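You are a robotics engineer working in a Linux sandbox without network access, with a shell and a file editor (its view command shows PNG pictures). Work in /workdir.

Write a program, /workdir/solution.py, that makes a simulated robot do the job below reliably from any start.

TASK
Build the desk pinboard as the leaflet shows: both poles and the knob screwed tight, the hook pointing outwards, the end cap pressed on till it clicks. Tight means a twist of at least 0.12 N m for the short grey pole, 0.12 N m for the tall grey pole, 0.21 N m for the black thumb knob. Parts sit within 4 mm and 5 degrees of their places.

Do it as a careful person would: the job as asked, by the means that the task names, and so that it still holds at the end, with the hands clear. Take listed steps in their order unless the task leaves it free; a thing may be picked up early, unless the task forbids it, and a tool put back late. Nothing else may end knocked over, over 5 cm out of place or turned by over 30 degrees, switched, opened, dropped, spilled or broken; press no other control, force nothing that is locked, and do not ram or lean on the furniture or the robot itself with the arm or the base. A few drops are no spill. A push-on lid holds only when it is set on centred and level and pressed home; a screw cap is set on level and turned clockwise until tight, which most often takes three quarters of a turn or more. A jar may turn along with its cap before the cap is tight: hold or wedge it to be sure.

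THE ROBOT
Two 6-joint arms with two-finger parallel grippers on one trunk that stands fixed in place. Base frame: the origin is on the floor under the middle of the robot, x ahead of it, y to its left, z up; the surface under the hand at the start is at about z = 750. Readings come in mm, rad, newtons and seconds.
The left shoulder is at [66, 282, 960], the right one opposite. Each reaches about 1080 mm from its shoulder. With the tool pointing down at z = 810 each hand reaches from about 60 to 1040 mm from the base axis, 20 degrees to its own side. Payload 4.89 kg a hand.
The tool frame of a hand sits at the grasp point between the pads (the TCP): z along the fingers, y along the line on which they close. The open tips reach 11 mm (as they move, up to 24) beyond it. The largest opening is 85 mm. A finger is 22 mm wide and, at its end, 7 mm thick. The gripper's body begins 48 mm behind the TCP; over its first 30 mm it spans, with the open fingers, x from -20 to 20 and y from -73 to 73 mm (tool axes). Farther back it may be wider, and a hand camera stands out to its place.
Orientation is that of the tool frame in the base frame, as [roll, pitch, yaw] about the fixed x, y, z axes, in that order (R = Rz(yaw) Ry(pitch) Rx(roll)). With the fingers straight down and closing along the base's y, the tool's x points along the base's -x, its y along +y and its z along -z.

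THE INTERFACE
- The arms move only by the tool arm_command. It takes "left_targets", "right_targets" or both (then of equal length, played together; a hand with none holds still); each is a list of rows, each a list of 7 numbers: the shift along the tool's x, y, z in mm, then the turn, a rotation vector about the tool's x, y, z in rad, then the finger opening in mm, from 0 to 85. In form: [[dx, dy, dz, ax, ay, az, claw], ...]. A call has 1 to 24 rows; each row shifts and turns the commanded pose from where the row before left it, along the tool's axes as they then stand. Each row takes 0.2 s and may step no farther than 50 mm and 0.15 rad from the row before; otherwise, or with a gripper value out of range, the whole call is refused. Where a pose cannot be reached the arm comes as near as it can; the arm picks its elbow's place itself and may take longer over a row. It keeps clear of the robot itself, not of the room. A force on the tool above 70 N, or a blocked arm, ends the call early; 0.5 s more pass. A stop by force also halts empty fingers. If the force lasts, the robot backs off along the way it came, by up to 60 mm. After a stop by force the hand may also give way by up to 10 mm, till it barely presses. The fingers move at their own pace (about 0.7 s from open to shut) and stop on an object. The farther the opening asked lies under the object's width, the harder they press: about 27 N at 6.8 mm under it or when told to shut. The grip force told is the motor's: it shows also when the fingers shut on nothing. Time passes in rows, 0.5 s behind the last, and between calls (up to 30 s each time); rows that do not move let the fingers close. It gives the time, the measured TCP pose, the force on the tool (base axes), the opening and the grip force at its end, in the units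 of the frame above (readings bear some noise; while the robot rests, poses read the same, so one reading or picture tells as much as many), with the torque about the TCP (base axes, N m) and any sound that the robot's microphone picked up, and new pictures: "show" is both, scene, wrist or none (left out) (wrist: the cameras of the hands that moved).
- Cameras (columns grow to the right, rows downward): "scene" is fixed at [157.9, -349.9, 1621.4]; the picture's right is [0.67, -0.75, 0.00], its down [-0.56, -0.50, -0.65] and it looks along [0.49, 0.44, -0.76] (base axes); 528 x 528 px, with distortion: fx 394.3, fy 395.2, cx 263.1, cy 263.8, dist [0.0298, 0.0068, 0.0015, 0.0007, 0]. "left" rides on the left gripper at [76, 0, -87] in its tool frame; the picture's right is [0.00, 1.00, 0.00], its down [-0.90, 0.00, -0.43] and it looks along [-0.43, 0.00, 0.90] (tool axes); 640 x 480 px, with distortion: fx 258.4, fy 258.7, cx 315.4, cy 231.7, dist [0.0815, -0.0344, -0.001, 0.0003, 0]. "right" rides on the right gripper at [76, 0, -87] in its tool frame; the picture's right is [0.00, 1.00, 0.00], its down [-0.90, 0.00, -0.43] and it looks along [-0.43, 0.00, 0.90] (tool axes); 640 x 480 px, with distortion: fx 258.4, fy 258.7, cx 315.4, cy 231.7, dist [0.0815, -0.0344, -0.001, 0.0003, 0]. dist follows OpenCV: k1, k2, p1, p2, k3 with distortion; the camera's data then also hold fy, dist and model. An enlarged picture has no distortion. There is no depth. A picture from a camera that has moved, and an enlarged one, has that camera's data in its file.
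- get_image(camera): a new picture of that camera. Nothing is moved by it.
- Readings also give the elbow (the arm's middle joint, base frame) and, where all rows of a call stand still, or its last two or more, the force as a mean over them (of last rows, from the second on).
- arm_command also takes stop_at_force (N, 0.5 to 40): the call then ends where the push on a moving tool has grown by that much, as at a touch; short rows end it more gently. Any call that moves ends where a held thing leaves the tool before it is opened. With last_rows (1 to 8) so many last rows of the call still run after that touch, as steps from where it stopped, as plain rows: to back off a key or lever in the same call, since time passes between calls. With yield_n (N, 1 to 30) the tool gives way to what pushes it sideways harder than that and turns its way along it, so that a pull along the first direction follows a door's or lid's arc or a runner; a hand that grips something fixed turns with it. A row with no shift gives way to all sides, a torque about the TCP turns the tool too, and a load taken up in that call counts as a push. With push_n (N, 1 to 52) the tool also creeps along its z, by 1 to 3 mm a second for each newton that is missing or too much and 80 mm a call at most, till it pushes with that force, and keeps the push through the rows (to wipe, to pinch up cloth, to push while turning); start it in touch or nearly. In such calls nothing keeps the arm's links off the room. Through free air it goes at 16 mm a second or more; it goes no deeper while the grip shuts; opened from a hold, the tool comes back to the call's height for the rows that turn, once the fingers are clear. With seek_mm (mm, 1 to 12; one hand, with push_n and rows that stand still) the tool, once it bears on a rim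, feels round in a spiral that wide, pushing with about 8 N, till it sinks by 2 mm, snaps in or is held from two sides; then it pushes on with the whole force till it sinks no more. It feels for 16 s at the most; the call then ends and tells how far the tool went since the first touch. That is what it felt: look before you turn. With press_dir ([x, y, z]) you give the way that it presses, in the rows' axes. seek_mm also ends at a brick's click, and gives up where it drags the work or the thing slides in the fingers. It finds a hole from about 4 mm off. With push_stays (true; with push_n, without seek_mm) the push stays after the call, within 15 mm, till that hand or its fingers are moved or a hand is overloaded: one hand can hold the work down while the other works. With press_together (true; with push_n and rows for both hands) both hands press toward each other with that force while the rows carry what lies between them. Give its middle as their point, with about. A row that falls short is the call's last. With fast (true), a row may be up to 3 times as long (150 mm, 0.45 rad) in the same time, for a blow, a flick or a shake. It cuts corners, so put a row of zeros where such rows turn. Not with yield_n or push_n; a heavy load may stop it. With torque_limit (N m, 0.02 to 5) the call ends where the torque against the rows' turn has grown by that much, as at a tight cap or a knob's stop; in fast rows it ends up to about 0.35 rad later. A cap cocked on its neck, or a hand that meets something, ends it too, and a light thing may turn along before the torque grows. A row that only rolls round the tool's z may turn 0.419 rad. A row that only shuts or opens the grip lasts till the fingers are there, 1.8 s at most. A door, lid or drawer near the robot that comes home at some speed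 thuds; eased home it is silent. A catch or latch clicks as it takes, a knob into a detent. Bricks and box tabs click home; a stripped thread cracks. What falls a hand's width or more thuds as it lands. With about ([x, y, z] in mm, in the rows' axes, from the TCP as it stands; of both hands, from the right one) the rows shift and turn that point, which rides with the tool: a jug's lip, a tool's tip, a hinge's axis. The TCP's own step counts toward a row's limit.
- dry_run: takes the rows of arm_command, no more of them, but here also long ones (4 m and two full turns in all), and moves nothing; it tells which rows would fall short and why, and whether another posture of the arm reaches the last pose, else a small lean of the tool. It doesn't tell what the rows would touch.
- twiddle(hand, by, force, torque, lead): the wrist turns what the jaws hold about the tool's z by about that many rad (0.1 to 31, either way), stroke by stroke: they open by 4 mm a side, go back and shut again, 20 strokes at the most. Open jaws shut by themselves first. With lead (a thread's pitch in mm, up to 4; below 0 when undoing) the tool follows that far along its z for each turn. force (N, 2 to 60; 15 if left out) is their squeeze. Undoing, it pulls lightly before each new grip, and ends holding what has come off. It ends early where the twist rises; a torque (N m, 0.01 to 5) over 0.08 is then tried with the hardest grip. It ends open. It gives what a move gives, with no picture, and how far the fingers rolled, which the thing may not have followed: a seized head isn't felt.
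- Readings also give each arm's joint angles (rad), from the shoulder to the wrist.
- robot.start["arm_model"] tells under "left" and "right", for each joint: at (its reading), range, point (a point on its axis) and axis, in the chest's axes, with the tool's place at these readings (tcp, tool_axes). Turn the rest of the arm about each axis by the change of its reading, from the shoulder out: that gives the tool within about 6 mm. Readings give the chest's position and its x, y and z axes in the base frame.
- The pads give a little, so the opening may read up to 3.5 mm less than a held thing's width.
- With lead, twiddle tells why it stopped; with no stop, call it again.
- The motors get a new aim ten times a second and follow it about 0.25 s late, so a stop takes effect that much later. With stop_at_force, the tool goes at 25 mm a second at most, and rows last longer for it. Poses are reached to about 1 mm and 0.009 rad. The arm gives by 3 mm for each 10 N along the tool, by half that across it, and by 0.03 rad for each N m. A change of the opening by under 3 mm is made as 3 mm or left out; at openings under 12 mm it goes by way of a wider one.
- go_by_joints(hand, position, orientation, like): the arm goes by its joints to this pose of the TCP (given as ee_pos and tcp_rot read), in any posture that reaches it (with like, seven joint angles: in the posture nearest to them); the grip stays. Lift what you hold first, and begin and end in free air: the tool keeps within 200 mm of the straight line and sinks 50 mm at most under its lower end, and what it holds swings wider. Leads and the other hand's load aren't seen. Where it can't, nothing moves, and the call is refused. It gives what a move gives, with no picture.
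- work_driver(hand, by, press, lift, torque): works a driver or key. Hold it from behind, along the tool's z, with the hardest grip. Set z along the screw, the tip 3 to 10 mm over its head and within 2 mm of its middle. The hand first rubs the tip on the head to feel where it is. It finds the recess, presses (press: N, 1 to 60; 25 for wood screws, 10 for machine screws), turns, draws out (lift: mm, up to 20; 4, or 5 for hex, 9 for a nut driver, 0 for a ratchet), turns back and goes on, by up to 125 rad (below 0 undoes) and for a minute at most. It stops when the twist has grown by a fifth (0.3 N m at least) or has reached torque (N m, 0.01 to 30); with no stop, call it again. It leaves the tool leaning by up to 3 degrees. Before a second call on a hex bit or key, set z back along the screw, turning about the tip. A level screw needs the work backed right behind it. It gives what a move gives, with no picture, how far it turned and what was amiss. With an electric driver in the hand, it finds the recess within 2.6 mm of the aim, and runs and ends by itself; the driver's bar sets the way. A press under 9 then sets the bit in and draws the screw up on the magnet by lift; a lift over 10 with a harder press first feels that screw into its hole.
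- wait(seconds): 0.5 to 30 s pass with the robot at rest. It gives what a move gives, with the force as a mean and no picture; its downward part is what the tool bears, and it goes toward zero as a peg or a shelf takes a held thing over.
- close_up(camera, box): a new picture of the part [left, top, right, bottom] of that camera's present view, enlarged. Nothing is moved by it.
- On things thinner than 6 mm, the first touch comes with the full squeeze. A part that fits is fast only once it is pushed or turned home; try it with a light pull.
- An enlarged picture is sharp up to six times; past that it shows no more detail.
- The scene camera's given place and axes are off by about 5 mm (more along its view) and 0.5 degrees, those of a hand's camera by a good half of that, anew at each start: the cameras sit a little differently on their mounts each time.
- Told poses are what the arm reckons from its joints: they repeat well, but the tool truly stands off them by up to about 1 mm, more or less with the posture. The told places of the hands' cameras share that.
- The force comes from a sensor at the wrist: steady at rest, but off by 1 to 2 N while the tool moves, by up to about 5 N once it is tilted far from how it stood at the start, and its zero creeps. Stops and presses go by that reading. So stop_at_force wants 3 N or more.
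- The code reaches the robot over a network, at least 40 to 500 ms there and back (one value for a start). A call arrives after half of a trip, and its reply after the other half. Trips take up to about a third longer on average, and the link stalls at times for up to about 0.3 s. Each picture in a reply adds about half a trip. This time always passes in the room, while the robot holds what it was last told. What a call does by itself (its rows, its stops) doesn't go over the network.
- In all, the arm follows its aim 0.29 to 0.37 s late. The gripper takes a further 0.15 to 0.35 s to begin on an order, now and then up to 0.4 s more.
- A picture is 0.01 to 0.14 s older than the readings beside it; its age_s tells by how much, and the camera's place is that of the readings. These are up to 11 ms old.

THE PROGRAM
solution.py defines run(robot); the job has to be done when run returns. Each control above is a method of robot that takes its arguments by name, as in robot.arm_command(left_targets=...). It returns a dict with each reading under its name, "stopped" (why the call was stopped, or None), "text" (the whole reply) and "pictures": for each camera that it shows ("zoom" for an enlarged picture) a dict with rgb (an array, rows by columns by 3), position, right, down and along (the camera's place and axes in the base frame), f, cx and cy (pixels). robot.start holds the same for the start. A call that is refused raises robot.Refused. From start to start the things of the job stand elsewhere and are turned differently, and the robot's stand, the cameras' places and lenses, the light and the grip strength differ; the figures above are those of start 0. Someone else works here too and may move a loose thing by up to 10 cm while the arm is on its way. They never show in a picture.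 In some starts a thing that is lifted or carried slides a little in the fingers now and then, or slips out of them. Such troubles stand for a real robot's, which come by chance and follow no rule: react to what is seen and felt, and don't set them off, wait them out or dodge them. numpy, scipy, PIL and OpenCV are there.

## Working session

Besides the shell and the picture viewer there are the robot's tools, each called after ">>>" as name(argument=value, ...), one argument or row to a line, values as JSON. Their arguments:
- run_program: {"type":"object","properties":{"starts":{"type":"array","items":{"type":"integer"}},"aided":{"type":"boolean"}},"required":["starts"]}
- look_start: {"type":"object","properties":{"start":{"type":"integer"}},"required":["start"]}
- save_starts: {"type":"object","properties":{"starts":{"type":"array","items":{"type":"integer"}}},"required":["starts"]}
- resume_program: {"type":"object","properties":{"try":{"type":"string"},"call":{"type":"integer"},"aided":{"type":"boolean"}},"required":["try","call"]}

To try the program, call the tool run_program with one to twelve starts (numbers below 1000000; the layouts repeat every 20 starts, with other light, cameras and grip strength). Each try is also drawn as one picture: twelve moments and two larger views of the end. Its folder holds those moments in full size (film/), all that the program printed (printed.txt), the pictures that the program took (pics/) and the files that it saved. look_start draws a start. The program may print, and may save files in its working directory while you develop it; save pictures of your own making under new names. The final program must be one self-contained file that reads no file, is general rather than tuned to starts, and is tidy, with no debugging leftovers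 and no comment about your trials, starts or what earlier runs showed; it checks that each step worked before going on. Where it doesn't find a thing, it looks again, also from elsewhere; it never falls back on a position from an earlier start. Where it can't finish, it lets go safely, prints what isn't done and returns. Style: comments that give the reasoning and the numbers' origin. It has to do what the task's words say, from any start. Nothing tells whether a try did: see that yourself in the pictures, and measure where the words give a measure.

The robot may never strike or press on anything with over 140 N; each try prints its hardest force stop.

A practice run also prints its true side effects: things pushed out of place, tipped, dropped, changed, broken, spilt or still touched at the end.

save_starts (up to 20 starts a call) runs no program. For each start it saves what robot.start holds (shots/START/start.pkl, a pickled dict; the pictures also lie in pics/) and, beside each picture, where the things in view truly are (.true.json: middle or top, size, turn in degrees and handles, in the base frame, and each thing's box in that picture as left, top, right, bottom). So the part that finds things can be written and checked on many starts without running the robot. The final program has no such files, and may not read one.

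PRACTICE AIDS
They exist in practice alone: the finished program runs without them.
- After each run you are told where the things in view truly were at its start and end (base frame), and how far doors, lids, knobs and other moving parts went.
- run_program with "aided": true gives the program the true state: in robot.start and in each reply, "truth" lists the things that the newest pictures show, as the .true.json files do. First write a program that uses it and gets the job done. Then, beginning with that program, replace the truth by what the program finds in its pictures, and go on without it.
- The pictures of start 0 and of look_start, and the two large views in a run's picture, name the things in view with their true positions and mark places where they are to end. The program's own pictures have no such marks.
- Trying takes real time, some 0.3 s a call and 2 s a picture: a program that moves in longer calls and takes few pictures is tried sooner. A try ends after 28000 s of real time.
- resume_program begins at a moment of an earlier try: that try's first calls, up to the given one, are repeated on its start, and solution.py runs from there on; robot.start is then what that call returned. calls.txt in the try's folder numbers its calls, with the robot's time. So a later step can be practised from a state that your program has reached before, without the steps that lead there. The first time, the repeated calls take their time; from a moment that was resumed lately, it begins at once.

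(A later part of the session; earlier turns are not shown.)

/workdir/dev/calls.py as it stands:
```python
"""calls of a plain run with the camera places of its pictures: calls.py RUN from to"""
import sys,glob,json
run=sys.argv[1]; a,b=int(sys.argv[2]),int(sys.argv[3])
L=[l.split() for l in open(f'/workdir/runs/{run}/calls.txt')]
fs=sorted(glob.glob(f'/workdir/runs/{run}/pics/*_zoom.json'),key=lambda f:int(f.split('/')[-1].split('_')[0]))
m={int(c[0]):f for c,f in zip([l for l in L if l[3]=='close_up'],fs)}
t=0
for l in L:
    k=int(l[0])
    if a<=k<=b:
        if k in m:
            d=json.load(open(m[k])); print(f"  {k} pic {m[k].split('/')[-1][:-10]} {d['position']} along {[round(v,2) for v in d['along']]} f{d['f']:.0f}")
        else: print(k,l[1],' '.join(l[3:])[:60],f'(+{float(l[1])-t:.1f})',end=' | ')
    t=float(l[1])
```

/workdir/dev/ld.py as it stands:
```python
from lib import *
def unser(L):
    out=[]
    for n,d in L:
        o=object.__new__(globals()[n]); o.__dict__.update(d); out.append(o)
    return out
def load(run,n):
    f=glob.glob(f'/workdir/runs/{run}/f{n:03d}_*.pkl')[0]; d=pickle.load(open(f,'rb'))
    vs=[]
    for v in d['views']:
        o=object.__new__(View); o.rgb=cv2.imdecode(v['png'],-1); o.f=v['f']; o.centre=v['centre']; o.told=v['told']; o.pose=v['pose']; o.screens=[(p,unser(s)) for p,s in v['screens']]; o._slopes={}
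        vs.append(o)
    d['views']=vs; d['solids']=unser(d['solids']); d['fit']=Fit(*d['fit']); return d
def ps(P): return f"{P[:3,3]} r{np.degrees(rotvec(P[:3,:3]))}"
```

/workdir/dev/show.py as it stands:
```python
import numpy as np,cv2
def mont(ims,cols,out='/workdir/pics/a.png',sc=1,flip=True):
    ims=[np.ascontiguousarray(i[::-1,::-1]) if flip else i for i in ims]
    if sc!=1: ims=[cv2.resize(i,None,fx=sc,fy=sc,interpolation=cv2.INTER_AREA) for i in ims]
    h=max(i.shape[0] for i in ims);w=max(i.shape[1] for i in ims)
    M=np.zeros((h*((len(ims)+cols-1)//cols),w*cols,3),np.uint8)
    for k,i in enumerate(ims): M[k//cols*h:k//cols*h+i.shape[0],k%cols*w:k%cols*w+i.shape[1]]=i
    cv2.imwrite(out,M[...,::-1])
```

```bash
cd /workdir && python dev/calls.py 051_start232 395 806
```

```text
395 1075.3 arm_command (+3.8) |   396 pic 442 [517.1, 163.4, 1024.3] along [0.98, -0.0, -0.2] f434
  397 pic 443 [517.0, 163.4, 1024.5] along [0.98, -0.0, -0.2] f944
  398 pic 444 [516.9, 163.4, 1024.6] along [0.98, -0.0, -0.2] f1559
399 1081.4 arm_command (+4.8) |   400 pic 446 [812.6, 52.3, 1125.8] along [-0.37, 0.63, -0.68] f422
  401 pic 447 [812.7, 52.3, 1125.7] along [-0.37, 0.63, -0.68] f813
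  402 pic 448 [812.6, 52.2, 1125.7] along [-0.37, 0.63, -0.68] f1224
403 1089.0 arm_command (+6.4) | 404 1089.9 arm_command (+0.9) | 405 1097.0 arm_command (+7.1) | 406 1101.7 arm_command (+4.7) |   407 pic 454 [477.0, -118.3, 920.5] along [0.35, -0.24, -0.9] f1552
408 1103.2 arm_command (+1.3) | 409 1105.9 arm_command (+2.7) | 410 1107.9 arm_command (+2.0) | 411 1109.8 arm_command (+1.9) | 412 1115.1 arm_command (+5.3) | 413 1116.2 wait (+1.1) | 414 1117.3 wait (+1.1) | 415 1120.9 arm_command (+3.6) | 416 1123.1 arm_command (+2.2) | 417 1126.8 arm_command (+3.7) |   418 pic 465 [622.3, 349.4, 1286.2] along [0.43, -0.0, -0.9] f416
419 1128.8 arm_command (+1.8) |   420 pic 467 [733.0, 356.3, 1287.1] along [0.43, -0.0, -0.9] f372
421 1131.2 arm_command (+2.3) |   422 pic 469 [691.7, 149.0, 1287.7] along [0.43, -0.0, -0.9] f389
423 1133.1 arm_command (+1.8) |   424 pic 471 [622.3, 99.9, 1287.2] along [0.43, -0.0, -0.9] f416
425 1136.7 arm_command (+3.5) | 426 1140.2 arm_command (+3.5) |   427 pic 474 [621.2, -152.5, 1287.0] along [0.43, -0.0, -0.9] f416
428 1142.0 arm_command (+1.7) |   429 pic 476 [697.6, -191.7, 1286.8] along [0.43, -0.0, -0.9] f384
430 1144.5 arm_command (+2.3) |   431 pic 478 [741.5, -404.0, 1286.9] along [0.43, -0.0, -0.9] f368
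432 1146.6 arm_command (+1.9) |   433 pic 481 [621.8, -402.0, 1286.2] along [0.43, -0.0, -0.9] f414
434 1149.2 arm_command (+2.5) |   435 pic 483 [621.2, -652.1, 1286.4] along [0.43, -0.0, -0.9] f414
436 1152.9 arm_command (+3.6) | 437 1168.2 arm_command (+15.3) |   438 pic 486 [798.1, 347.6, 977.2] along [0.87, -0.24, -0.43] f1049
439 1172.3 arm_command (+4.0) |   440 pic 488 [785.7, -44.8, 1016.2] along [0.49, 0.85, -0.2] f1555
441 1176.4 arm_command (+4.0) |   442 pic 490 [702.4, -29.9, 1019.9] along [0.69, 0.69, -0.2] f1570
443 1180.0 arm_command (+3.4) |   444 pic 492 [815.7, 345.3, 980.2] along [0.78, -0.45, -0.43] f994
445 1184.3 arm_command (+4.2) |   446 pic 494 [823.9, 303.9, 1016.1] along [0.64, -0.64, -0.43] f977
447 1188.2 arm_command (+3.8) |   448 pic 496 [749.1, -41.6, 1003.2] along [0.69, 0.69, -0.2] f1272
449 1192.6 arm_command (+4.3) |   450 pic 498 [765.3, -62.2, 1048.8] along [0.49, 0.85, -0.2] f1570
451 1196.1 arm_command (+3.3) |   452 pic 500 [741.3, 338.6, 957.0] along [0.95, -0.25, -0.2] f1090
453 1201.0 arm_command (+4.8) |   454 pic 502 [838.1, 328.7, 992.2] along [0.64, -0.64, -0.43] f982
455 1205.0 arm_command (+3.9) |   456 pic 504 [694.3, -84.8, 1032.2] along [0.7, 0.69, -0.19] f1556
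457 1210.5 arm_command (+5.4) |   458 pic 507 [517.0, 163.7, 1043.6] along [0.98, 0.0, -0.19] f1157
459 1215.3 arm_command (+4.7) |   460 pic 509 [840.2, 329.7, 1097.0] along [-0.45, -0.78, -0.43] f994
461 1247.5 arm_command (+32.0) | 462 1252.6 arm_command (+5.1) | 463 1253.7 wait (+1.1) | 464 1256.9 arm_command (+3.2) | 465 1258.1 arm_command (+1.2) | 466 1259.2 wait (+1.1) | 467 1264.1 arm_command (+4.9) | 468 1265.9 arm_command (+1.8) | 469 1269.6 arm_command (+3.7) |   470 pic 519 [621.4, 348.6, 1287.9] along [0.43, -0.0, -0.9] f416
471 1271.5 arm_command (+1.7) |   472 pic 521 [732.4, 356.5, 1288.0] along [0.43, -0.01, -0.9] f372
473 1274.0 arm_command (+2.4) |   474 pic 523 [690.0, 149.6, 1287.0] along [0.43, -0.0, -0.9] f388
475 1275.9 arm_command (+1.7) |   476 pic 526 [621.6, 99.7, 1286.5] along [0.43, -0.0, -0.9] f414
477 1279.6 arm_command (+3.6) | 478 1283.1 arm_command (+3.5) |   479 pic 529 [621.8, -152.4, 1286.8] along [0.43, 0.0, -0.9] f416
480 1284.9 arm_command (+1.7) |   481 pic 531 [697.7, -191.7, 1286.3] along [0.43, -0.0, -0.9] f386
482 1287.4 arm_command (+2.4) |   483 pic 533 [742.0, -403.7, 1286.6] along [0.43, -0.0, -0.9] f368
484 1289.5 arm_command (+1.9) |   485 pic 535 [621.7, -402.0, 1286.6] along [0.43, -0.0, -0.9] f416
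486 1292.2 arm_command (+2.6) |   487 pic 537 [621.8, -651.5, 1287.1] along [0.43, -0.0, -0.9] f416
488 1295.8 arm_command (+3.5) | 489 1311.8 arm_command (+16.0) |   490 pic 540 [798.6, 350.9, 978.7] along [0.87, -0.24, -0.43] f1043
491 1315.9 arm_command (+3.9) |   492 pic 542 [784.2, -38.1, 1015.7] along [0.49, 0.85, -0.19] f1555
493 1320.5 arm_command (+4.5) |   494 pic 544 [701.0, -27.4, 1019.4] along [0.7, 0.69, -0.19] f1556
495 1323.9 arm_command (+3.3) |   496 pic 546 [815.8, 346.4, 981.6] along [0.78, -0.45, -0.43] f994
497 1328.4 arm_command (+4.4) |   498 pic 548 [835.9, 319.6, 996.5] along [0.64, -0.64, -0.43] f982
499 1332.4 arm_command (+3.9) |   500 pic 550 [690.7, -93.5, 1034.1] along [0.7, 0.69, -0.19] f1570
501 1337.2 arm_command (+4.7) |   502 pic 552 [696.8, -21.8, 1106.8] along [0.79, 0.45, -0.43] f1514
503 1340.7 arm_command (+3.4) |   504 pic 554 [822.2, 304.7, 925.3] along [0.69, -0.7, -0.19] f1018
505 1345.8 arm_command (+5.0) |   506 pic 557 [747.9, 343.0, 949.0] along [0.95, -0.25, -0.19] f1076
507 1349.3 arm_command (+3.4) |   508 pic 559 [769.6, -57.0, 1037.9] along [0.5, 0.85, -0.19] f1570
509 1358.7 arm_command (+9.3) | 510 1360.5 arm_command (+1.8) |   511 pic 562 [840.2, 330.1, 1098.2] along [-0.45, -0.78, -0.44] f1000
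512 1365.3 arm_command (+4.7) |   513 pic 564 [517.5, 164.6, 1042.7] along [0.98, -0.0, -0.19] f1150
514 1397.5 arm_command (+32.0) | 515 1402.4 arm_command (+4.9) |   516 pic 567 [869.1, 233.8, 911.2] along [0.58, 0.35, -0.73] f1556
517 1403.7 wait (+1.2) | 518 1404.8 wait (+1.1) | 519 1410.1 arm_command (+5.3) | 520 1412.0 arm_command (+1.9) | 521 1415.8 arm_command (+3.8) |   522 pic 573 [622.7, 350.2, 1286.9] along [0.43, -0.0, -0.9] f417
523 1417.7 arm_command (+1.8) |   524 pic 576 [732.7, 357.2, 1288.0] along [0.43, -0.0, -0.9] f374
525 1420.2 arm_command (+2.4) |   526 pic 578 [691.8, 149.7, 1287.5] along [0.43, -0.0, -0.9] f390
527 1422.0 arm_command (+1.7) |   528 pic 580 [622.1, 98.9, 1286.9] along [0.43, -0.0, -0.9] f416
529 1425.7 arm_command (+3.5) | 530 1429.2 arm_command (+3.5) |   531 pic 583 [622.7, -152.4, 1286.5] along [0.43, -0.0, -0.9] f414
532 1431.0 arm_command (+1.7) |   533 pic 585 [697.9, -191.8, 1287.0] along [0.43, -0.0, -0.9] f384
534 1433.6 arm_command (+2.5) |   535 pic 587 [741.8, -404.1, 1286.9] along [0.43, -0.0, -0.9] f368
536 1435.5 arm_command (+1.8) |   537 pic 589 [622.1, -402.5, 1286.5] along [0.43, -0.0, -0.9] f414
538 1438.3 arm_command (+2.7) |   539 pic 591 [621.9, -652.6, 1286.5] along [0.43, 0.0, -0.9] f414
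540 1441.9 arm_command (+3.5) | 541 1457.3 arm_command (+15.4) |   542 pic 594 [798.0, 348.9, 976.1] along [0.87, -0.23, -0.43] f1050
543 1461.4 arm_command (+4.0) |   544 pic 596 [785.9, -42.1, 1014.3] along [0.49, 0.85, -0.2] f1555
545 1465.7 arm_command (+4.2) |   546 pic 598 [702.1, -30.8, 1019.2] along [0.69, 0.69, -0.19] f1555
547 1469.2 arm_command (+3.4) |   548 pic 600 [814.9, 343.7, 980.6] along [0.79, -0.45, -0.42] f1000
549 1473.5 arm_command (+4.1) |   550 pic 602 [821.9, 300.6, 1023.0] along [0.64, -0.64, -0.43] f982
551 1477.3 arm_command (+3.6) |   552 pic 604 [747.0, -45.2, 1008.3] along [0.69, 0.7, -0.19] f1282
553 1481.6 arm_command (+4.2) |   554 pic 606 [766.9, -68.4, 1046.1] along [0.49, 0.85, -0.19] f1556
555 1485.0 arm_command (+3.3) |   556 pic 608 [742.3, 333.7, 955.6] along [0.95, -0.26, -0.19] f1083
557 1490.0 arm_command (+4.9) |   558 pic 610 [843.2, 320.6, 983.9] along [0.64, -0.64, -0.43] f988
559 1493.2 arm_command (+3.1) |   560 pic 613 [720.9, 37.0, 968.5] along [0.85, 0.49, -0.19] f1302
561 1501.8 arm_command (+8.5) |   562 pic 615 [840.2, 330.0, 1098.1] along [-0.45, -0.78, -0.43] f1000
563 1506.7 arm_command (+4.8) |   564 pic 617 [517.1, 163.6, 1044.5] along [0.98, 0.0, -0.19] f1157
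565 1512.5 arm_command (+5.7) | 566 1515.9 arm_command (+3.4) |   567 pic 620 [526.3, 195.8, 1285.9] along [0.35, 0.25, -0.9] f356
568 1518.2 arm_command (+2.2) |   569 pic 622 [724.7, 195.6, 1287.9] along [0.35, 0.24, -0.9] f383
570 1520.6 arm_command (+2.3) |   571 pic 624 [647.4, -8.8, 1286.8] along [0.35, 0.25, -0.9] f399
572 1522.7 arm_command (+1.9) |   573 pic 626 [525.3, -54.4, 1286.5] along [0.35, 0.25, -0.9] f357
574 1526.8 arm_command (+4.0) | 575 1529.1 arm_command (+2.3) |   576 pic 629 [525.2, -305.0, 1286.5] along [0.35, 0.24, -0.9] f356
577 1531.6 arm_command (+2.4) |   578 pic 631 [725.9, -305.6, 1286.9] along [0.35, 0.24, -0.9] f383
579 1534.4 arm_command (+2.7) |   580 pic 633 [724.4, -555.7, 1287.9] along [0.35, 0.24, -0.9] f384
581 1536.7 arm_command (+2.2) |   582 pic 635 [525.3, -555.1, 1286.7] along [0.35, 0.24, -0.9] f356
583 1539.3 arm_command (+2.5) |   584 pic 637 [525.3, -805.6, 1286.5] along [0.35, 0.24, -0.9] f356
585 1542.7 arm_command (+3.3) | 586 1562.3 arm_command (+19.6) |   587 pic 640 [523.2, -440.7, 905.8] along [0.95, -0.25, -0.19] f1090
588 1566.7 arm_command (+4.2) |   589 pic 642 [744.0, -727.5, 906.0] along [-0.0, 0.98, -0.19] f1157
590 1572.7 arm_command (+5.8) | 591 1579.3 arm_command (+6.6) |   592 pic 646 [798.7, 353.3, 972.6] along [0.87, -0.23, -0.43] f1049
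593 1583.4 arm_command (+3.9) |   594 pic 648 [785.9, -39.3, 1009.9] along [0.49, 0.85, -0.19] f1570
595 1587.5 arm_command (+4.0) |   596 pic 650 [783.9, -3.9, 1013.2] along [0.49, 0.85, -0.19] f1570
597 1591.3 arm_command (+3.7) |   598 pic 652 [752.8, 337.0, 924.0] along [0.98, 0.0, -0.2] f1166
599 1596.4 arm_command (+4.9) |   600 pic 654 [820.6, 298.1, 925.7] along [0.7, -0.69, -0.2] f1037
601 1599.7 arm_command (+3.1) |   602 pic 656 [696.0, 58.5, 961.8] along [0.95, 0.26, -0.19] f1342
603 1604.3 arm_command (+4.5) |   604 pic 658 [702.0, -25.8, 1013.8] along [0.7, 0.69, -0.19] f1555
605 1607.7 arm_command (+3.3) |   606 pic 660 [816.0, 349.7, 976.7] along [0.78, -0.45, -0.43] f994
607 1611.6 arm_command (+3.8) |   608 pic 662 [843.4, 315.7, 982.8] along [0.64, -0.64, -0.43] f982
609 1614.8 arm_command (+3.1) |   610 pic 664 [720.6, 31.3, 966.6] along [0.85, 0.49, -0.19] f1301
611 1623.3 arm_command (+8.4) |   612 pic 666 [840.0, 329.9, 1099.1] along [-0.45, -0.78, -0.44] f1000
613 1628.1 arm_command (+4.7) |   614 pic 668 [516.8, 164.1, 1044.8] along [0.98, 0.0, -0.19] f1158
615 1660.2 arm_command (+32.0) | 616 1663.5 arm_command (+3.3) | 617 1664.6 wait (+1.1) | 618 1666.4 arm_command (+1.8) | 619 1668.1 arm_command (+1.7) | 620 1669.9 arm_command (+1.8) | 621 1671.6 arm_command (+1.7) | 622 1673.4 arm_command (+1.8) | 623 1674.9 arm_command (+1.5) | 624 1676.5 arm_command (+1.6) | 625 1678.0 arm_command (+1.5) | 626 1679.6 arm_command (+1.6) | 627 1681.2 arm_command (+1.6) | 628 1682.7 arm_command (+1.5) | 629 1684.3 arm_command (+1.6) | 630 1685.8 arm_command (+1.5) | 631 1687.4 arm_command (+1.6) | 632 1688.9 arm_command (+1.5) | 633 1690.5 arm_command (+1.6) | 634 1692.1 arm_command (+1.6) | 635 1693.6 arm_command (+1.5) | 636 1695.2 arm_command (+1.6) | 637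 1696.7 arm_command (+1.5) | 638 1698.3 arm_command (+1.6) | 639 1699.4 wait (+1.1) | 640 1705.4 arm_command (+6.0) | 641 1707.1 arm_command (+1.7) | 642 1710.9 arm_command (+3.8) |   643 pic 698 [622.2, 350.0, 1286.3] along [0.43, -0.0, -0.9] f416
644 1712.7 arm_command (+1.7) |   645 pic 700 [732.9, 357.3, 1287.4] along [0.43, -0.0, -0.9] f372
646 1715.2 arm_command (+2.3) |   647 pic 702 [691.4, 149.2, 1288.4] along [0.43, -0.0, -0.9] f390
648 1717.1 arm_command (+1.8) |   649 pic 704 [622.8, 99.4, 1287.0] along [0.43, -0.0, -0.9] f416
650 1720.8 arm_command (+3.6) | 651 1724.2 arm_command (+3.4) |   652 pic 707 [621.6, -152.8, 1287.2] along [0.43, -0.0, -0.9] f416
653 1726.1 arm_command (+1.8) |   654 pic 709 [697.6, -191.0, 1286.3] along [0.43, -0.0, -0.9] f384
655 1728.6 arm_command (+2.4) |   656 pic 711 [741.1, -404.2, 1287.2] along [0.43, -0.0, -0.9] f368
657 1730.4 arm_command (+1.7) |   658 pic 713 [621.4, -402.2, 1286.7] along [0.43, -0.0, -0.9] f416
659 1733.1 arm_command (+2.6) |   660 pic 715 [621.1, -651.7, 1287.6] along [0.43, -0.0, -0.9] f416
661 1736.7 arm_command (+3.5) | 662 1752.1 arm_command (+15.4) |   663 pic 719 [797.5, 349.5, 976.7] along [0.87, -0.23, -0.43] f1043
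664 1756.2 arm_command (+4.0) |   665 pic 721 [786.3, -41.2, 1017.2] along [0.49, 0.85, -0.2] f1555
666 1760.4 arm_command (+4.1) |   667 pic 723 [700.0, -31.6, 1020.4] along [0.69, 0.69, -0.2] f1555
668 1763.8 arm_command (+3.3) |   669 pic 725 [813.7, 343.1, 978.9] along [0.79, -0.45, -0.43] f994
670 1768.2 arm_command (+4.2) |   671 pic 727 [823.0, 298.5, 1016.6] along [0.64, -0.64, -0.43] f977
672 1772.0 arm_command (+3.7) |   673 pic 729 [748.2, -47.3, 1003.1] along [0.69, 0.69, -0.19] f1272
674 1776.3 arm_command (+4.2) |   675 pic 731 [769.8, -64.0, 1041.5] along [0.49, 0.85, -0.19] f1556
676 1779.8 arm_command (+3.3) |   677 pic 733 [744.8, 336.0, 950.3] along [0.95, -0.25, -0.2] f1090
678 1785.0 arm_command (+5.1) |   679 pic 735 [843.7, 319.0, 981.8] along [0.64, -0.64, -0.43] f977
680 1788.2 arm_command (+3.1) |   681 pic 737 [721.5, 35.0, 968.8] along [0.85, 0.49, -0.2] f1302
682 1797.0 arm_command (+8.7) |   683 pic 739 [839.5, 329.8, 1097.2] along [-0.45, -0.78, -0.43] f994
684 1801.8 arm_command (+4.7) |   685 pic 741 [517.0, 163.1, 1044.8] along [0.98, 0.0, -0.19] f1157
686 1833.9 arm_command (+32.0) | 687 1837.7 arm_command (+3.8) | 688 1838.8 wait (+1.1) | 689 1840.3 arm_command (+1.5) | 690 1841.9 arm_command (+1.6) | 691 1843.4 arm_command (+1.5) | 692 1845.0 arm_command (+1.6) | 693 1846.5 arm_command (+1.5) | 694 1848.1 arm_command (+1.6) | 695 1849.7 arm_command (+1.6) | 696 1851.3 arm_command (+1.6) | 697 1852.9 arm_command (+1.6) | 698 1854.4 arm_command (+1.5) | 699 1856.0 arm_command (+1.6) | 700 1857.5 arm_command (+1.5) | 701 1859.1 arm_command (+1.6) | 702 1860.6 arm_command (+1.5) | 703 1862.2 arm_command (+1.6) | 704 1863.7 arm_command (+1.5) | 705 1865.3 arm_command (+1.6) | 706 1867.0 arm_command (+1.7) | 707 1868.5 arm_command (+1.5) |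 708 1870.1 arm_command (+1.6) | 709 1871.2 wait (+1.1) | 710 1876.0 arm_command (+4.8) | 711 1877.9 arm_command (+1.9) | 712 1881.7 arm_command (+3.8) |   713 pic 770 [621.3, 350.1, 1288.4] along [0.44, -0.0, -0.9] f416
714 1883.6 arm_command (+1.8) |   715 pic 772 [732.5, 356.6, 1287.3] along [0.44, -0.0, -0.9] f370
716 1886.1 arm_command (+2.4) |   717 pic 774 [691.4, 148.9, 1287.4] along [0.44, -0.0, -0.9] f387
718 1887.9 arm_command (+1.7) |   719 pic 776 [622.4, 99.0, 1286.5] along [0.44, -0.0, -0.9] f414
720 1891.5 arm_command (+3.5) | 721 1895.0 arm_command (+3.5) |   722 pic 779 [621.4, -152.5, 1286.8] along [0.44, 0.0, -0.9] f414
723 1896.9 arm_command (+1.8) |   724 pic 781 [696.9, -192.3, 1286.6] along [0.44, 0.0, -0.9] f384
725 1899.5 arm_command (+2.5) |   726 pic 783 [741.7, -404.8, 1286.7] along [0.43, -0.0, -0.9] f369
727 1901.3 arm_command (+1.7) |   728 pic 785 [622.2, -401.3, 1286.0] along [0.43, -0.0, -0.9] f414
729 1904.2 arm_command (+2.7) |   730 pic 787 [621.7, -652.5, 1287.2] along [0.43, -0.0, -0.9] f416
731 1907.8 arm_command (+3.5) | 732 1922.0 arm_command (+14.2) |   733 pic 790 [759.6, 355.1, 932.9] along [0.95, -0.25, -0.19] f1070
734 1925.4 arm_command (+3.3) |   735 pic 792 [781.3, -45.8, 1022.2] along [0.49, 0.85, -0.2] f1570
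736 1929.7 arm_command (+4.2) |   737 pic 794 [705.2, -25.8, 1013.2] along [0.69, 0.7, -0.19] f1555
738 1933.1 arm_command (+3.3) |   739 pic 796 [817.9, 348.9, 975.2] along [0.79, -0.45, -0.42] f994
740 1937.2 arm_command (+4.0) |   741 pic 798 [842.6, 331.5, 982.9] along [0.64, -0.64, -0.42] f977
742 1941.2 arm_command (+3.9) |   743 pic 800 [698.7, -82.7, 1021.3] along [0.7, 0.69, -0.19] f1556
744 1945.2 arm_command (+3.9) |   745 pic 803 [746.3, -46.7, 1007.7] along [0.7, 0.69, -0.19] f1281
746 1949.0 arm_command (+3.7) |   747 pic 805 [820.6, 298.7, 1021.3] along [0.64, -0.64, -0.43] f977
748 1954.0 arm_command (+4.8) |   749 pic 807 [746.5, 342.6, 947.5] along [0.95, -0.25, -0.19] f1084
750 1957.5 arm_command (+3.4) |   751 pic 809 [770.8, -58.4, 1038.8] along [0.49, 0.85, -0.19] f1555
752 1966.5 arm_command (+8.8) | 753 1968.2 arm_command (+1.7) |   754 pic 812 [839.8, 329.9, 1096.8] along [-0.45, -0.78, -0.43] f1000
755 1973.1 arm_command (+4.8) |   756 pic 814 [516.8, 164.4, 1043.1] along [0.98, -0.0, -0.19] f1157
757 1978.8 arm_command (+5.6) | 758 1982.3 arm_command (+3.5) |   759 pic 817 [525.4, 197.0, 1288.0] along [0.36, 0.24, -0.9] f358
760 1984.5 arm_command (+2.1) |   761 pic 819 [725.7, 196.7, 1288.3] along [0.36, 0.24, -0.9] f382
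762 1987.1 arm_command (+2.4) |   763 pic 821 [647.1, -8.6, 1286.2] along [0.36, 0.24, -0.9] f399
764 1989.1 arm_command (+1.9) |   765 pic 823 [525.6, -53.9, 1286.3] along [0.36, 0.24, -0.9] f358
766 1993.1 arm_command (+3.9) | 767 1995.4 arm_command (+2.3) |   768 pic 826 [524.8, -304.5, 1286.9] along [0.36, 0.24, -0.9] f356
769 1997.8 arm_command (+2.3) |   770 pic 828 [725.4, -305.3, 1287.3] along [0.36, 0.24, -0.9] f383
771 2000.5 arm_command (+2.6) |   772 pic 830 [724.8, -555.2, 1287.2] along [0.36, 0.24, -0.9] f383
773 2002.7 arm_command (+2.1) |   774 pic 832 [525.3, -554.6, 1286.7] along [0.36, 0.24, -0.9] f357
775 2005.3 arm_command (+2.5) |   776 pic 834 [525.1, -805.5, 1287.5] along [0.36, 0.24, -0.9] f357
777 2008.8 arm_command (+3.3) | 778 2030.6 arm_command (+21.8) |   779 pic 837 [798.8, 351.5, 974.9] along [0.88, -0.23, -0.42] f1043
780 2034.7 arm_command (+3.9) |   781 pic 839 [786.7, -41.4, 1010.4] along [0.49, 0.85, -0.19] f1555
782 2038.8 arm_command (+4.0) |   783 pic 841 [785.0, -6.8, 1014.4] along [0.49, 0.85, -0.19] f1556
784 2042.7 arm_command (+3.7) |   785 pic 843 [753.0, 334.6, 922.8] along [0.98, 0.0, -0.19] f1157
786 2047.7 arm_command (+4.9) |   787 pic 846 [816.9, 352.9, 972.5] along [0.78, -0.45, -0.43] f1000
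788 2051.1 arm_command (+3.3) |   789 pic 848 [704.6, -22.0, 1010.5] along [0.69, 0.69, -0.19] f1556
790 2055.3 arm_command (+4.1) |   791 pic 850 [723.6, -3.5, 964.5] along [0.85, 0.49, -0.19] f1292
792 2058.9 arm_command (+3.5) |   793 pic 852 [817.7, 308.5, 925.6] along [0.7, -0.69, -0.19] f1037
794 2063.0 arm_command (+4.0) |   795 pic 854 [843.8, 319.9, 979.9] along [0.64, -0.64, -0.42] f977
796 2066.2 arm_command (+3.1) |   797 pic 856 [721.5, 35.1, 966.0] along [0.85, 0.49, -0.19] f1291
798 2074.6 arm_command (+8.3) |   799 pic 858 [838.2, 329.5, 1097.4] along [-0.44, -0.79, -0.43] f994
800 2079.4 arm_command (+4.7) |   801 pic 860 [518.1, 163.3, 1043.3] along [0.98, 0.0, -0.19] f1150
802 2111.5 arm_command (+32.0) | 803 2116.7 arm_command (+5.2) |   804 pic 863 [877.1, 218.4, 898.9] along [0.56, 0.43, -0.71] f1551
805 2122.2 arm_command (+5.4) | 806 2124.2 arm_command (+2.0) | 
```

```bash
cd /workdir && cat dev/pm.py && python dev/pm.py 051_start232 4 0.6 465 467 469 486 488 490 492 507 509 567 863 454
```

```text
"""montage of a run's own pictures by call number: pm.py RUN cols scale call..."""
import sys,glob,cv2
sys.path.insert(0,'/workdir/dev')
from show import mont
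run=sys.argv[1]; cols=int(sys.argv[2]); sc=float(sys.argv[3])
ims=[]
for p in sys.argv[4:]:
    for f in sorted(glob.glob(f'/workdir/runs/{run}/pics/{int(p):03d}_*.png')):
        im=cv2.imread(f)[...,::-1].copy(); im=cv2.resize(im,(640,480)); cv2.putText(im,f.split('/')[-1][:-4],(5,20),0,0.7,(255,255,0),2); ims.append(im)
mont(ims,cols,sc=sc,flip=False)
```

View /workdir/pics/a.png

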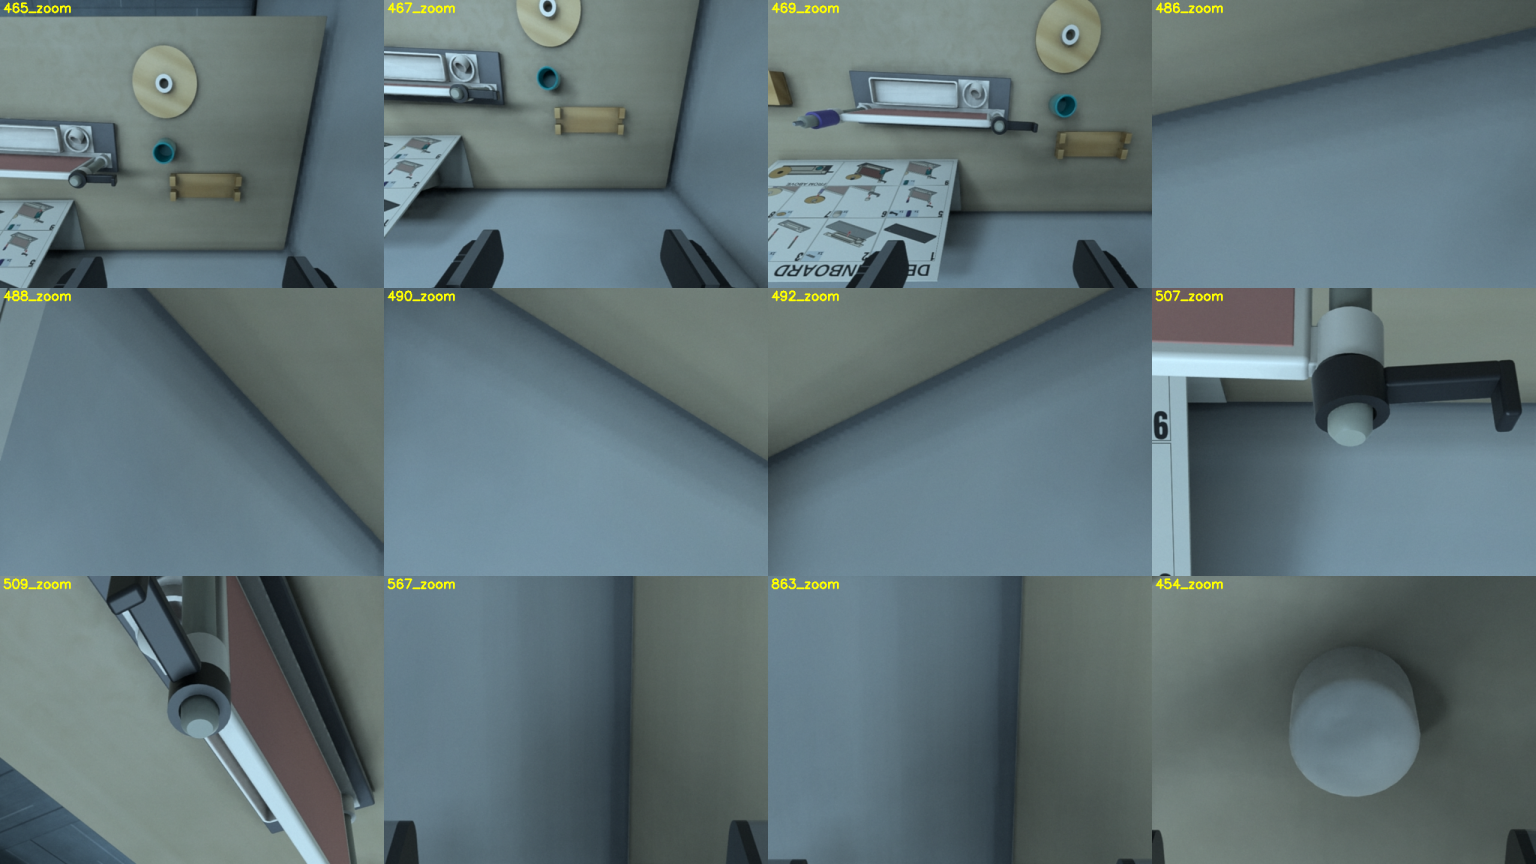

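```bash
cd /workdir && cat dev/sv.py && cat dev/trace.py | head -80 && ls runs | grep -E "start(12|32|112|212|232)$" && ls runs/051_start232/pics | sed -n '1,5p' && cat runs/051_start232/pics/863_zoom.json && cat runs/051_start232/pics/741_zoom.json
```

```text
# sv.py RUN IDX [names]  : replay a dumped survey, verbose for the named things
from ld import *
from sd import FR
import time,re
def unview(v):
    o=object.__new__(View); o.rgb=cv2.imdecode(v['png'],-1); o.hand=v.get('hand') or ('left' if v['told'][1,3]>0 else 'right'); o.f=v['f']; o.centre=v['centre']; o.told=v['told']; o.pose=v['pose']; o.screens=[(p,unser(s)) for p,s in v['screens']]; o._slopes={}; return o
def world(run,f):
    S=pickle.load(open(f'/workdir/runs/{run}/{f}','rb')); job=Job(FR(int(run.split('start')[1].split('_')[0])))
    P={p.name:p for p in job.parts}
    for t,(pose,astray) in zip(job.things,S['things']): t.pose,t.astray=pose,astray
    job.built=[P[n] for n in S['built']]; job.top=unser(S['top'])[0]; job.hues=S.get('hues',{}); job.walls=[(p,unser(s)) for p,s in S['walls']]
    for a,d in zip(job.arms,S['arms']): a.__dict__.update(d); a.part=P.get(d['part']); a.pose=a.aim; a.width=a.held if a.part else a.opening
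    return job,[unview(v) for v in S.get('views',[])]
if __name__=='__main__':
    job,V=world(sys.argv[1],f'survey{int(sys.argv[2]):03d}.pkl'); WANT=sys.argv[3].split(',') if len(sys.argv)>3 else []
    _r=Survey.refine; last={}
    def refine(s,t,g,u):
        f=_r(s,t,g,u)
        if t.name in WANT:
            judge=s.scan.judge(t); col=lambda P:judge(P[None],ring_points(t,raised(P,-750)))[0]
            print('  ',t.name,g[:3,3].round(),round(math.degrees(heading(g))),f'col {col(g):.2f} -> ',ps(f.pose),f'{f.support:.2f} n{f.count} col {col(f.pose):.2f}'); last.setdefault(t,(f.pose,t.solids))
        return f
    Survey.refine=refine
    t0=time.time(); S=Survey(job,V,job.things); print('missing',[t.name for t in job.things if t not in S.found],f'{time.time()-t0:.0f}s')
    ims=[]
    for v in V:
        im=v.rgb.copy()
        for P,So in [t.body for t in S.found]: im=draw(v,So,P,im,(0,255,0))
        for t,(P,So) in last.items(): im=draw(v,So,P,im)
        ims.append(im)
    mont(ims,3,sc=.75)


# ---- dev tracing
import pickle,time,traceback,sys
LOG=open('log.txt','w')
np.set_printoptions(precision=2,suppress=True,linewidth=200)
def log(*a): print(*a,file=LOG,flush=True)
_print=print
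def print(*a,**k):
    _print(*a,**k)
    if 'file' not in k: log('PRINT',*a)
def ps(P): return 'None' if P is None else f"{P[:3,3].round(1)} r{np.degrees(rotvec(P[:3,:3]/np.linalg.norm(P[:3,:3],axis=0))).round(1)}"
N=[0]; JOB=[]; TAG=['start']; QUIET=[0]
def snap(tag,view,*bodies):
    im=view.rgb.copy()
    for pose,solids in bodies:
        for u,v in Edges(view,solids,pose,8).pixels: cv2.circle(im,(int(round(u*16)),int(round(v*16))),14,(255,0,0),-1,cv2.LINE_AA,4)
    N[0]+=1; cv2.imwrite(f'v{N[0]:03d}_{tag}.jpg',im[::-1,::-1,::-1],[1,80])
def st(a,tag):
    r=a.reply; extra=[l[:110] for l in r['text'].split('\n') if not l.startswith(('left_','right_','chest','t:','left j','right j','stopped'))]
    rel='rel '+ps(inverse(JOB[0].goal(a.part))@a.pose@a.in_hand) if a.part else ''
    log(f"    [{tag}] t{r['t']:.0f} p{a.pose[:3,3]} F{a.force} T{np.array(r[a.hand+'_ft_torque'])} w{a.width} {rel} {'STOP '+r['stopped'][:130] if r['stopped'] else ''} {extra or ''}")
def ser(solids): return [(type(s).__name__,s.__dict__) for s in solids]
def serv(v): return dict(png=cv2.imencode('.png',v.rgb)[1],hand=v.hand,f=v.f,centre=v.centre,told=v.told,pose=v.pose,screens=[(p,ser(s)) for p,s in v.screens])
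def hook(cls,name,after=None,before=None):
    f=getattr(cls,name)
    def g(self,*a,**k):
        if before: before(self,*a,**k)
        t=time.process_time(); r=f(self,*a,**k)
        if after: after(self,r,time.process_time()-t,*a,**k)
        return r
    setattr(cls,name,g)
SAID=set()
def a_follow(s,r,dt,poses,**o):
    if r and r[-60:] not in SAID and len(SAID)<6: SAID.add(r[-60:]); log('FULLTEXT',r)
    miss=np.linalg.norm((s.pose-poses[-1])[:3,3])
    if r or 'push_n' in o or miss>3.5 or 'heard' in s.reply['text']: st(s,f'{s.hand} n{len(poses)} {o} miss{miss:.1f}')
hook(Arm,'follow',a_follow)
hook(Arm,'grip',lambda s,r,dt,w:w==0 and st(s,'shut'))
hook(Arm,'weigh',lambda s,r,dt:s.part and log(f"    w {(inverse(JOB[0].goal(s.part))@s.pose@s.in_hand)[:3,3]} F{r[0]} T{r[1]}"))
hook(Arm,'read',lambda s,r,dt,reply:'fingers rolled' in reply['text'] and st(s,'twiddle'))
FITS=[]
def a_fit(s,f,dt,solids,guess,views,subjects,*spreads,about=None):
    fr=sys._getframe(2)
    while fr.f_code.co_name.startswith('<') or fr.f_code.co_name in('fitted','measure'): fr=fr.f_back
    who=fr.f_code.co_name
    if who=='refine': return
    if who=='locate': who='sight'
    if who=='fit_board': who='rough' if spreads[0][0]>2 else 'exact'
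    rec=(s,f,who,solids,guess,[v.behind(s.bodies(*subjects)) for v in views],subjects,spreads,about)
    if who in('sight','make_out','measure_loose'): FITS.append(rec)
    else: show_fit(*rec)
def show_fit(s,f,who,solids,guess,V,subjects,spreads,about):
    what='board' if subjects[0] is s.base or who=='exact' or len(solids)!=len(subjects[0].solids) or solids[0] is not subjects[0].solids[0] else 'part'
    tag=f"{TAG[0].replace(' ','')}_{who.replace('measure_','')}_{what}"
    d=inverse(about if about is not None else frame(guess[:3,3]))
    log(f'  fit v{N[0]+1} {tag} sup {f.support:.2f} n{f.count} shift',ps(d@f.pose@inverse(guess)@inverse(d)))
    if f.support<.55 or who=='make_out': pickle.dump(dict(solids=ser(solids),guess=guess,views=[serv(v) for v in V],spread=spreads[-1],about=about,fit=tuple(f),part=subjects[0].name,lead=subjects[0].pose,state=state(s)),open(f'f{N[0]+1:03d}_{tag}.pkl','wb'))
    for v in V[:0 if who=='rough' and f.support>.55 else None]: snap(tag,v,(f.pose,solids))
_sight=Witness.sight
def sight(s,*a):
    FITS.clear()
    try: return _sight(s,*a)
    finally:
        if len(FITS)>1: log('    guesses',*[f'{r[1].support:.2f}/{r[1].evidence:.0f}/z{(r[1].pose-FITS[0][4])[2,3]:.0f}' for r in FITS])
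        if FITS: show_fit(*max(FITS,key=lambda r:r[1].evidence))
Witness.sight=sight
_loose=Desk.measure_loose
def measure_loose(s,*a):
    FITS.clear()
    try: return _loose(s,*a)
    finally:
        if FITS: show_fit(*max(FITS,key=lambda r:r[1].evidence))
Desk.measure_loose=measure_loose
def tilt(P): return math.degrees(math.acos(np.clip(P[2,2],-1,1)))
def a_make(s,f,dt,part,views):
    show_fit(*next(r for r in FITS if r[1] is f))
    rival=max([r[1].evidence for r in FITS if r[1].pose[:3,2]@f.pose[:3,2]<.8]+[-99])
    mouth=[round(float(mouth_seen(part,r[1].pose,r[5])),2) for r in FITS if r[1] is f or r is FITS[-1]] if part.mouth else ''
    log(f'  MADE {part.name} lead {apply(part.pose,part.middle).round()} t{tilt(part.pose):.0f} -> {apply(f.pose,part.middle).round()} t{tilt(f.pose):.0f} sup {f.support:.2f} ev {f.evidence:.0f} rival {rival:.0f} mouth {mouth} sunk {s.sunk(part,f.pose)} ({dt:.0f}s)')
002_start12
003_start12
004_start12
006_start12
027_start32
032_start12
037_start112
049_start212
051_start232
000_left.json
000_left.png
000_right.json
000_right.png
000_scene.json
{"position": [877.1, 218.4, 898.9], "right": [-0.7828, -0.0067, -0.6223], "down": [-0.2735, 0.9019, 0.3344], "along": [0.559, 0.432, -0.7079], "f": 1551.0, "cx": 307.7, "cy": 291.7, "age_s": 0.031}{"position": [517.0, 163.1, 1044.8], "right": [-0.0042, 1.0, -0.0049], "down": [0.1917, 0.0056, 0.9814], "along": [0.9814, 0.0032, -0.1918], "f": 1157.4, "cx": 317.3, "cy": 648.5, "age_s": 0.023}
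```

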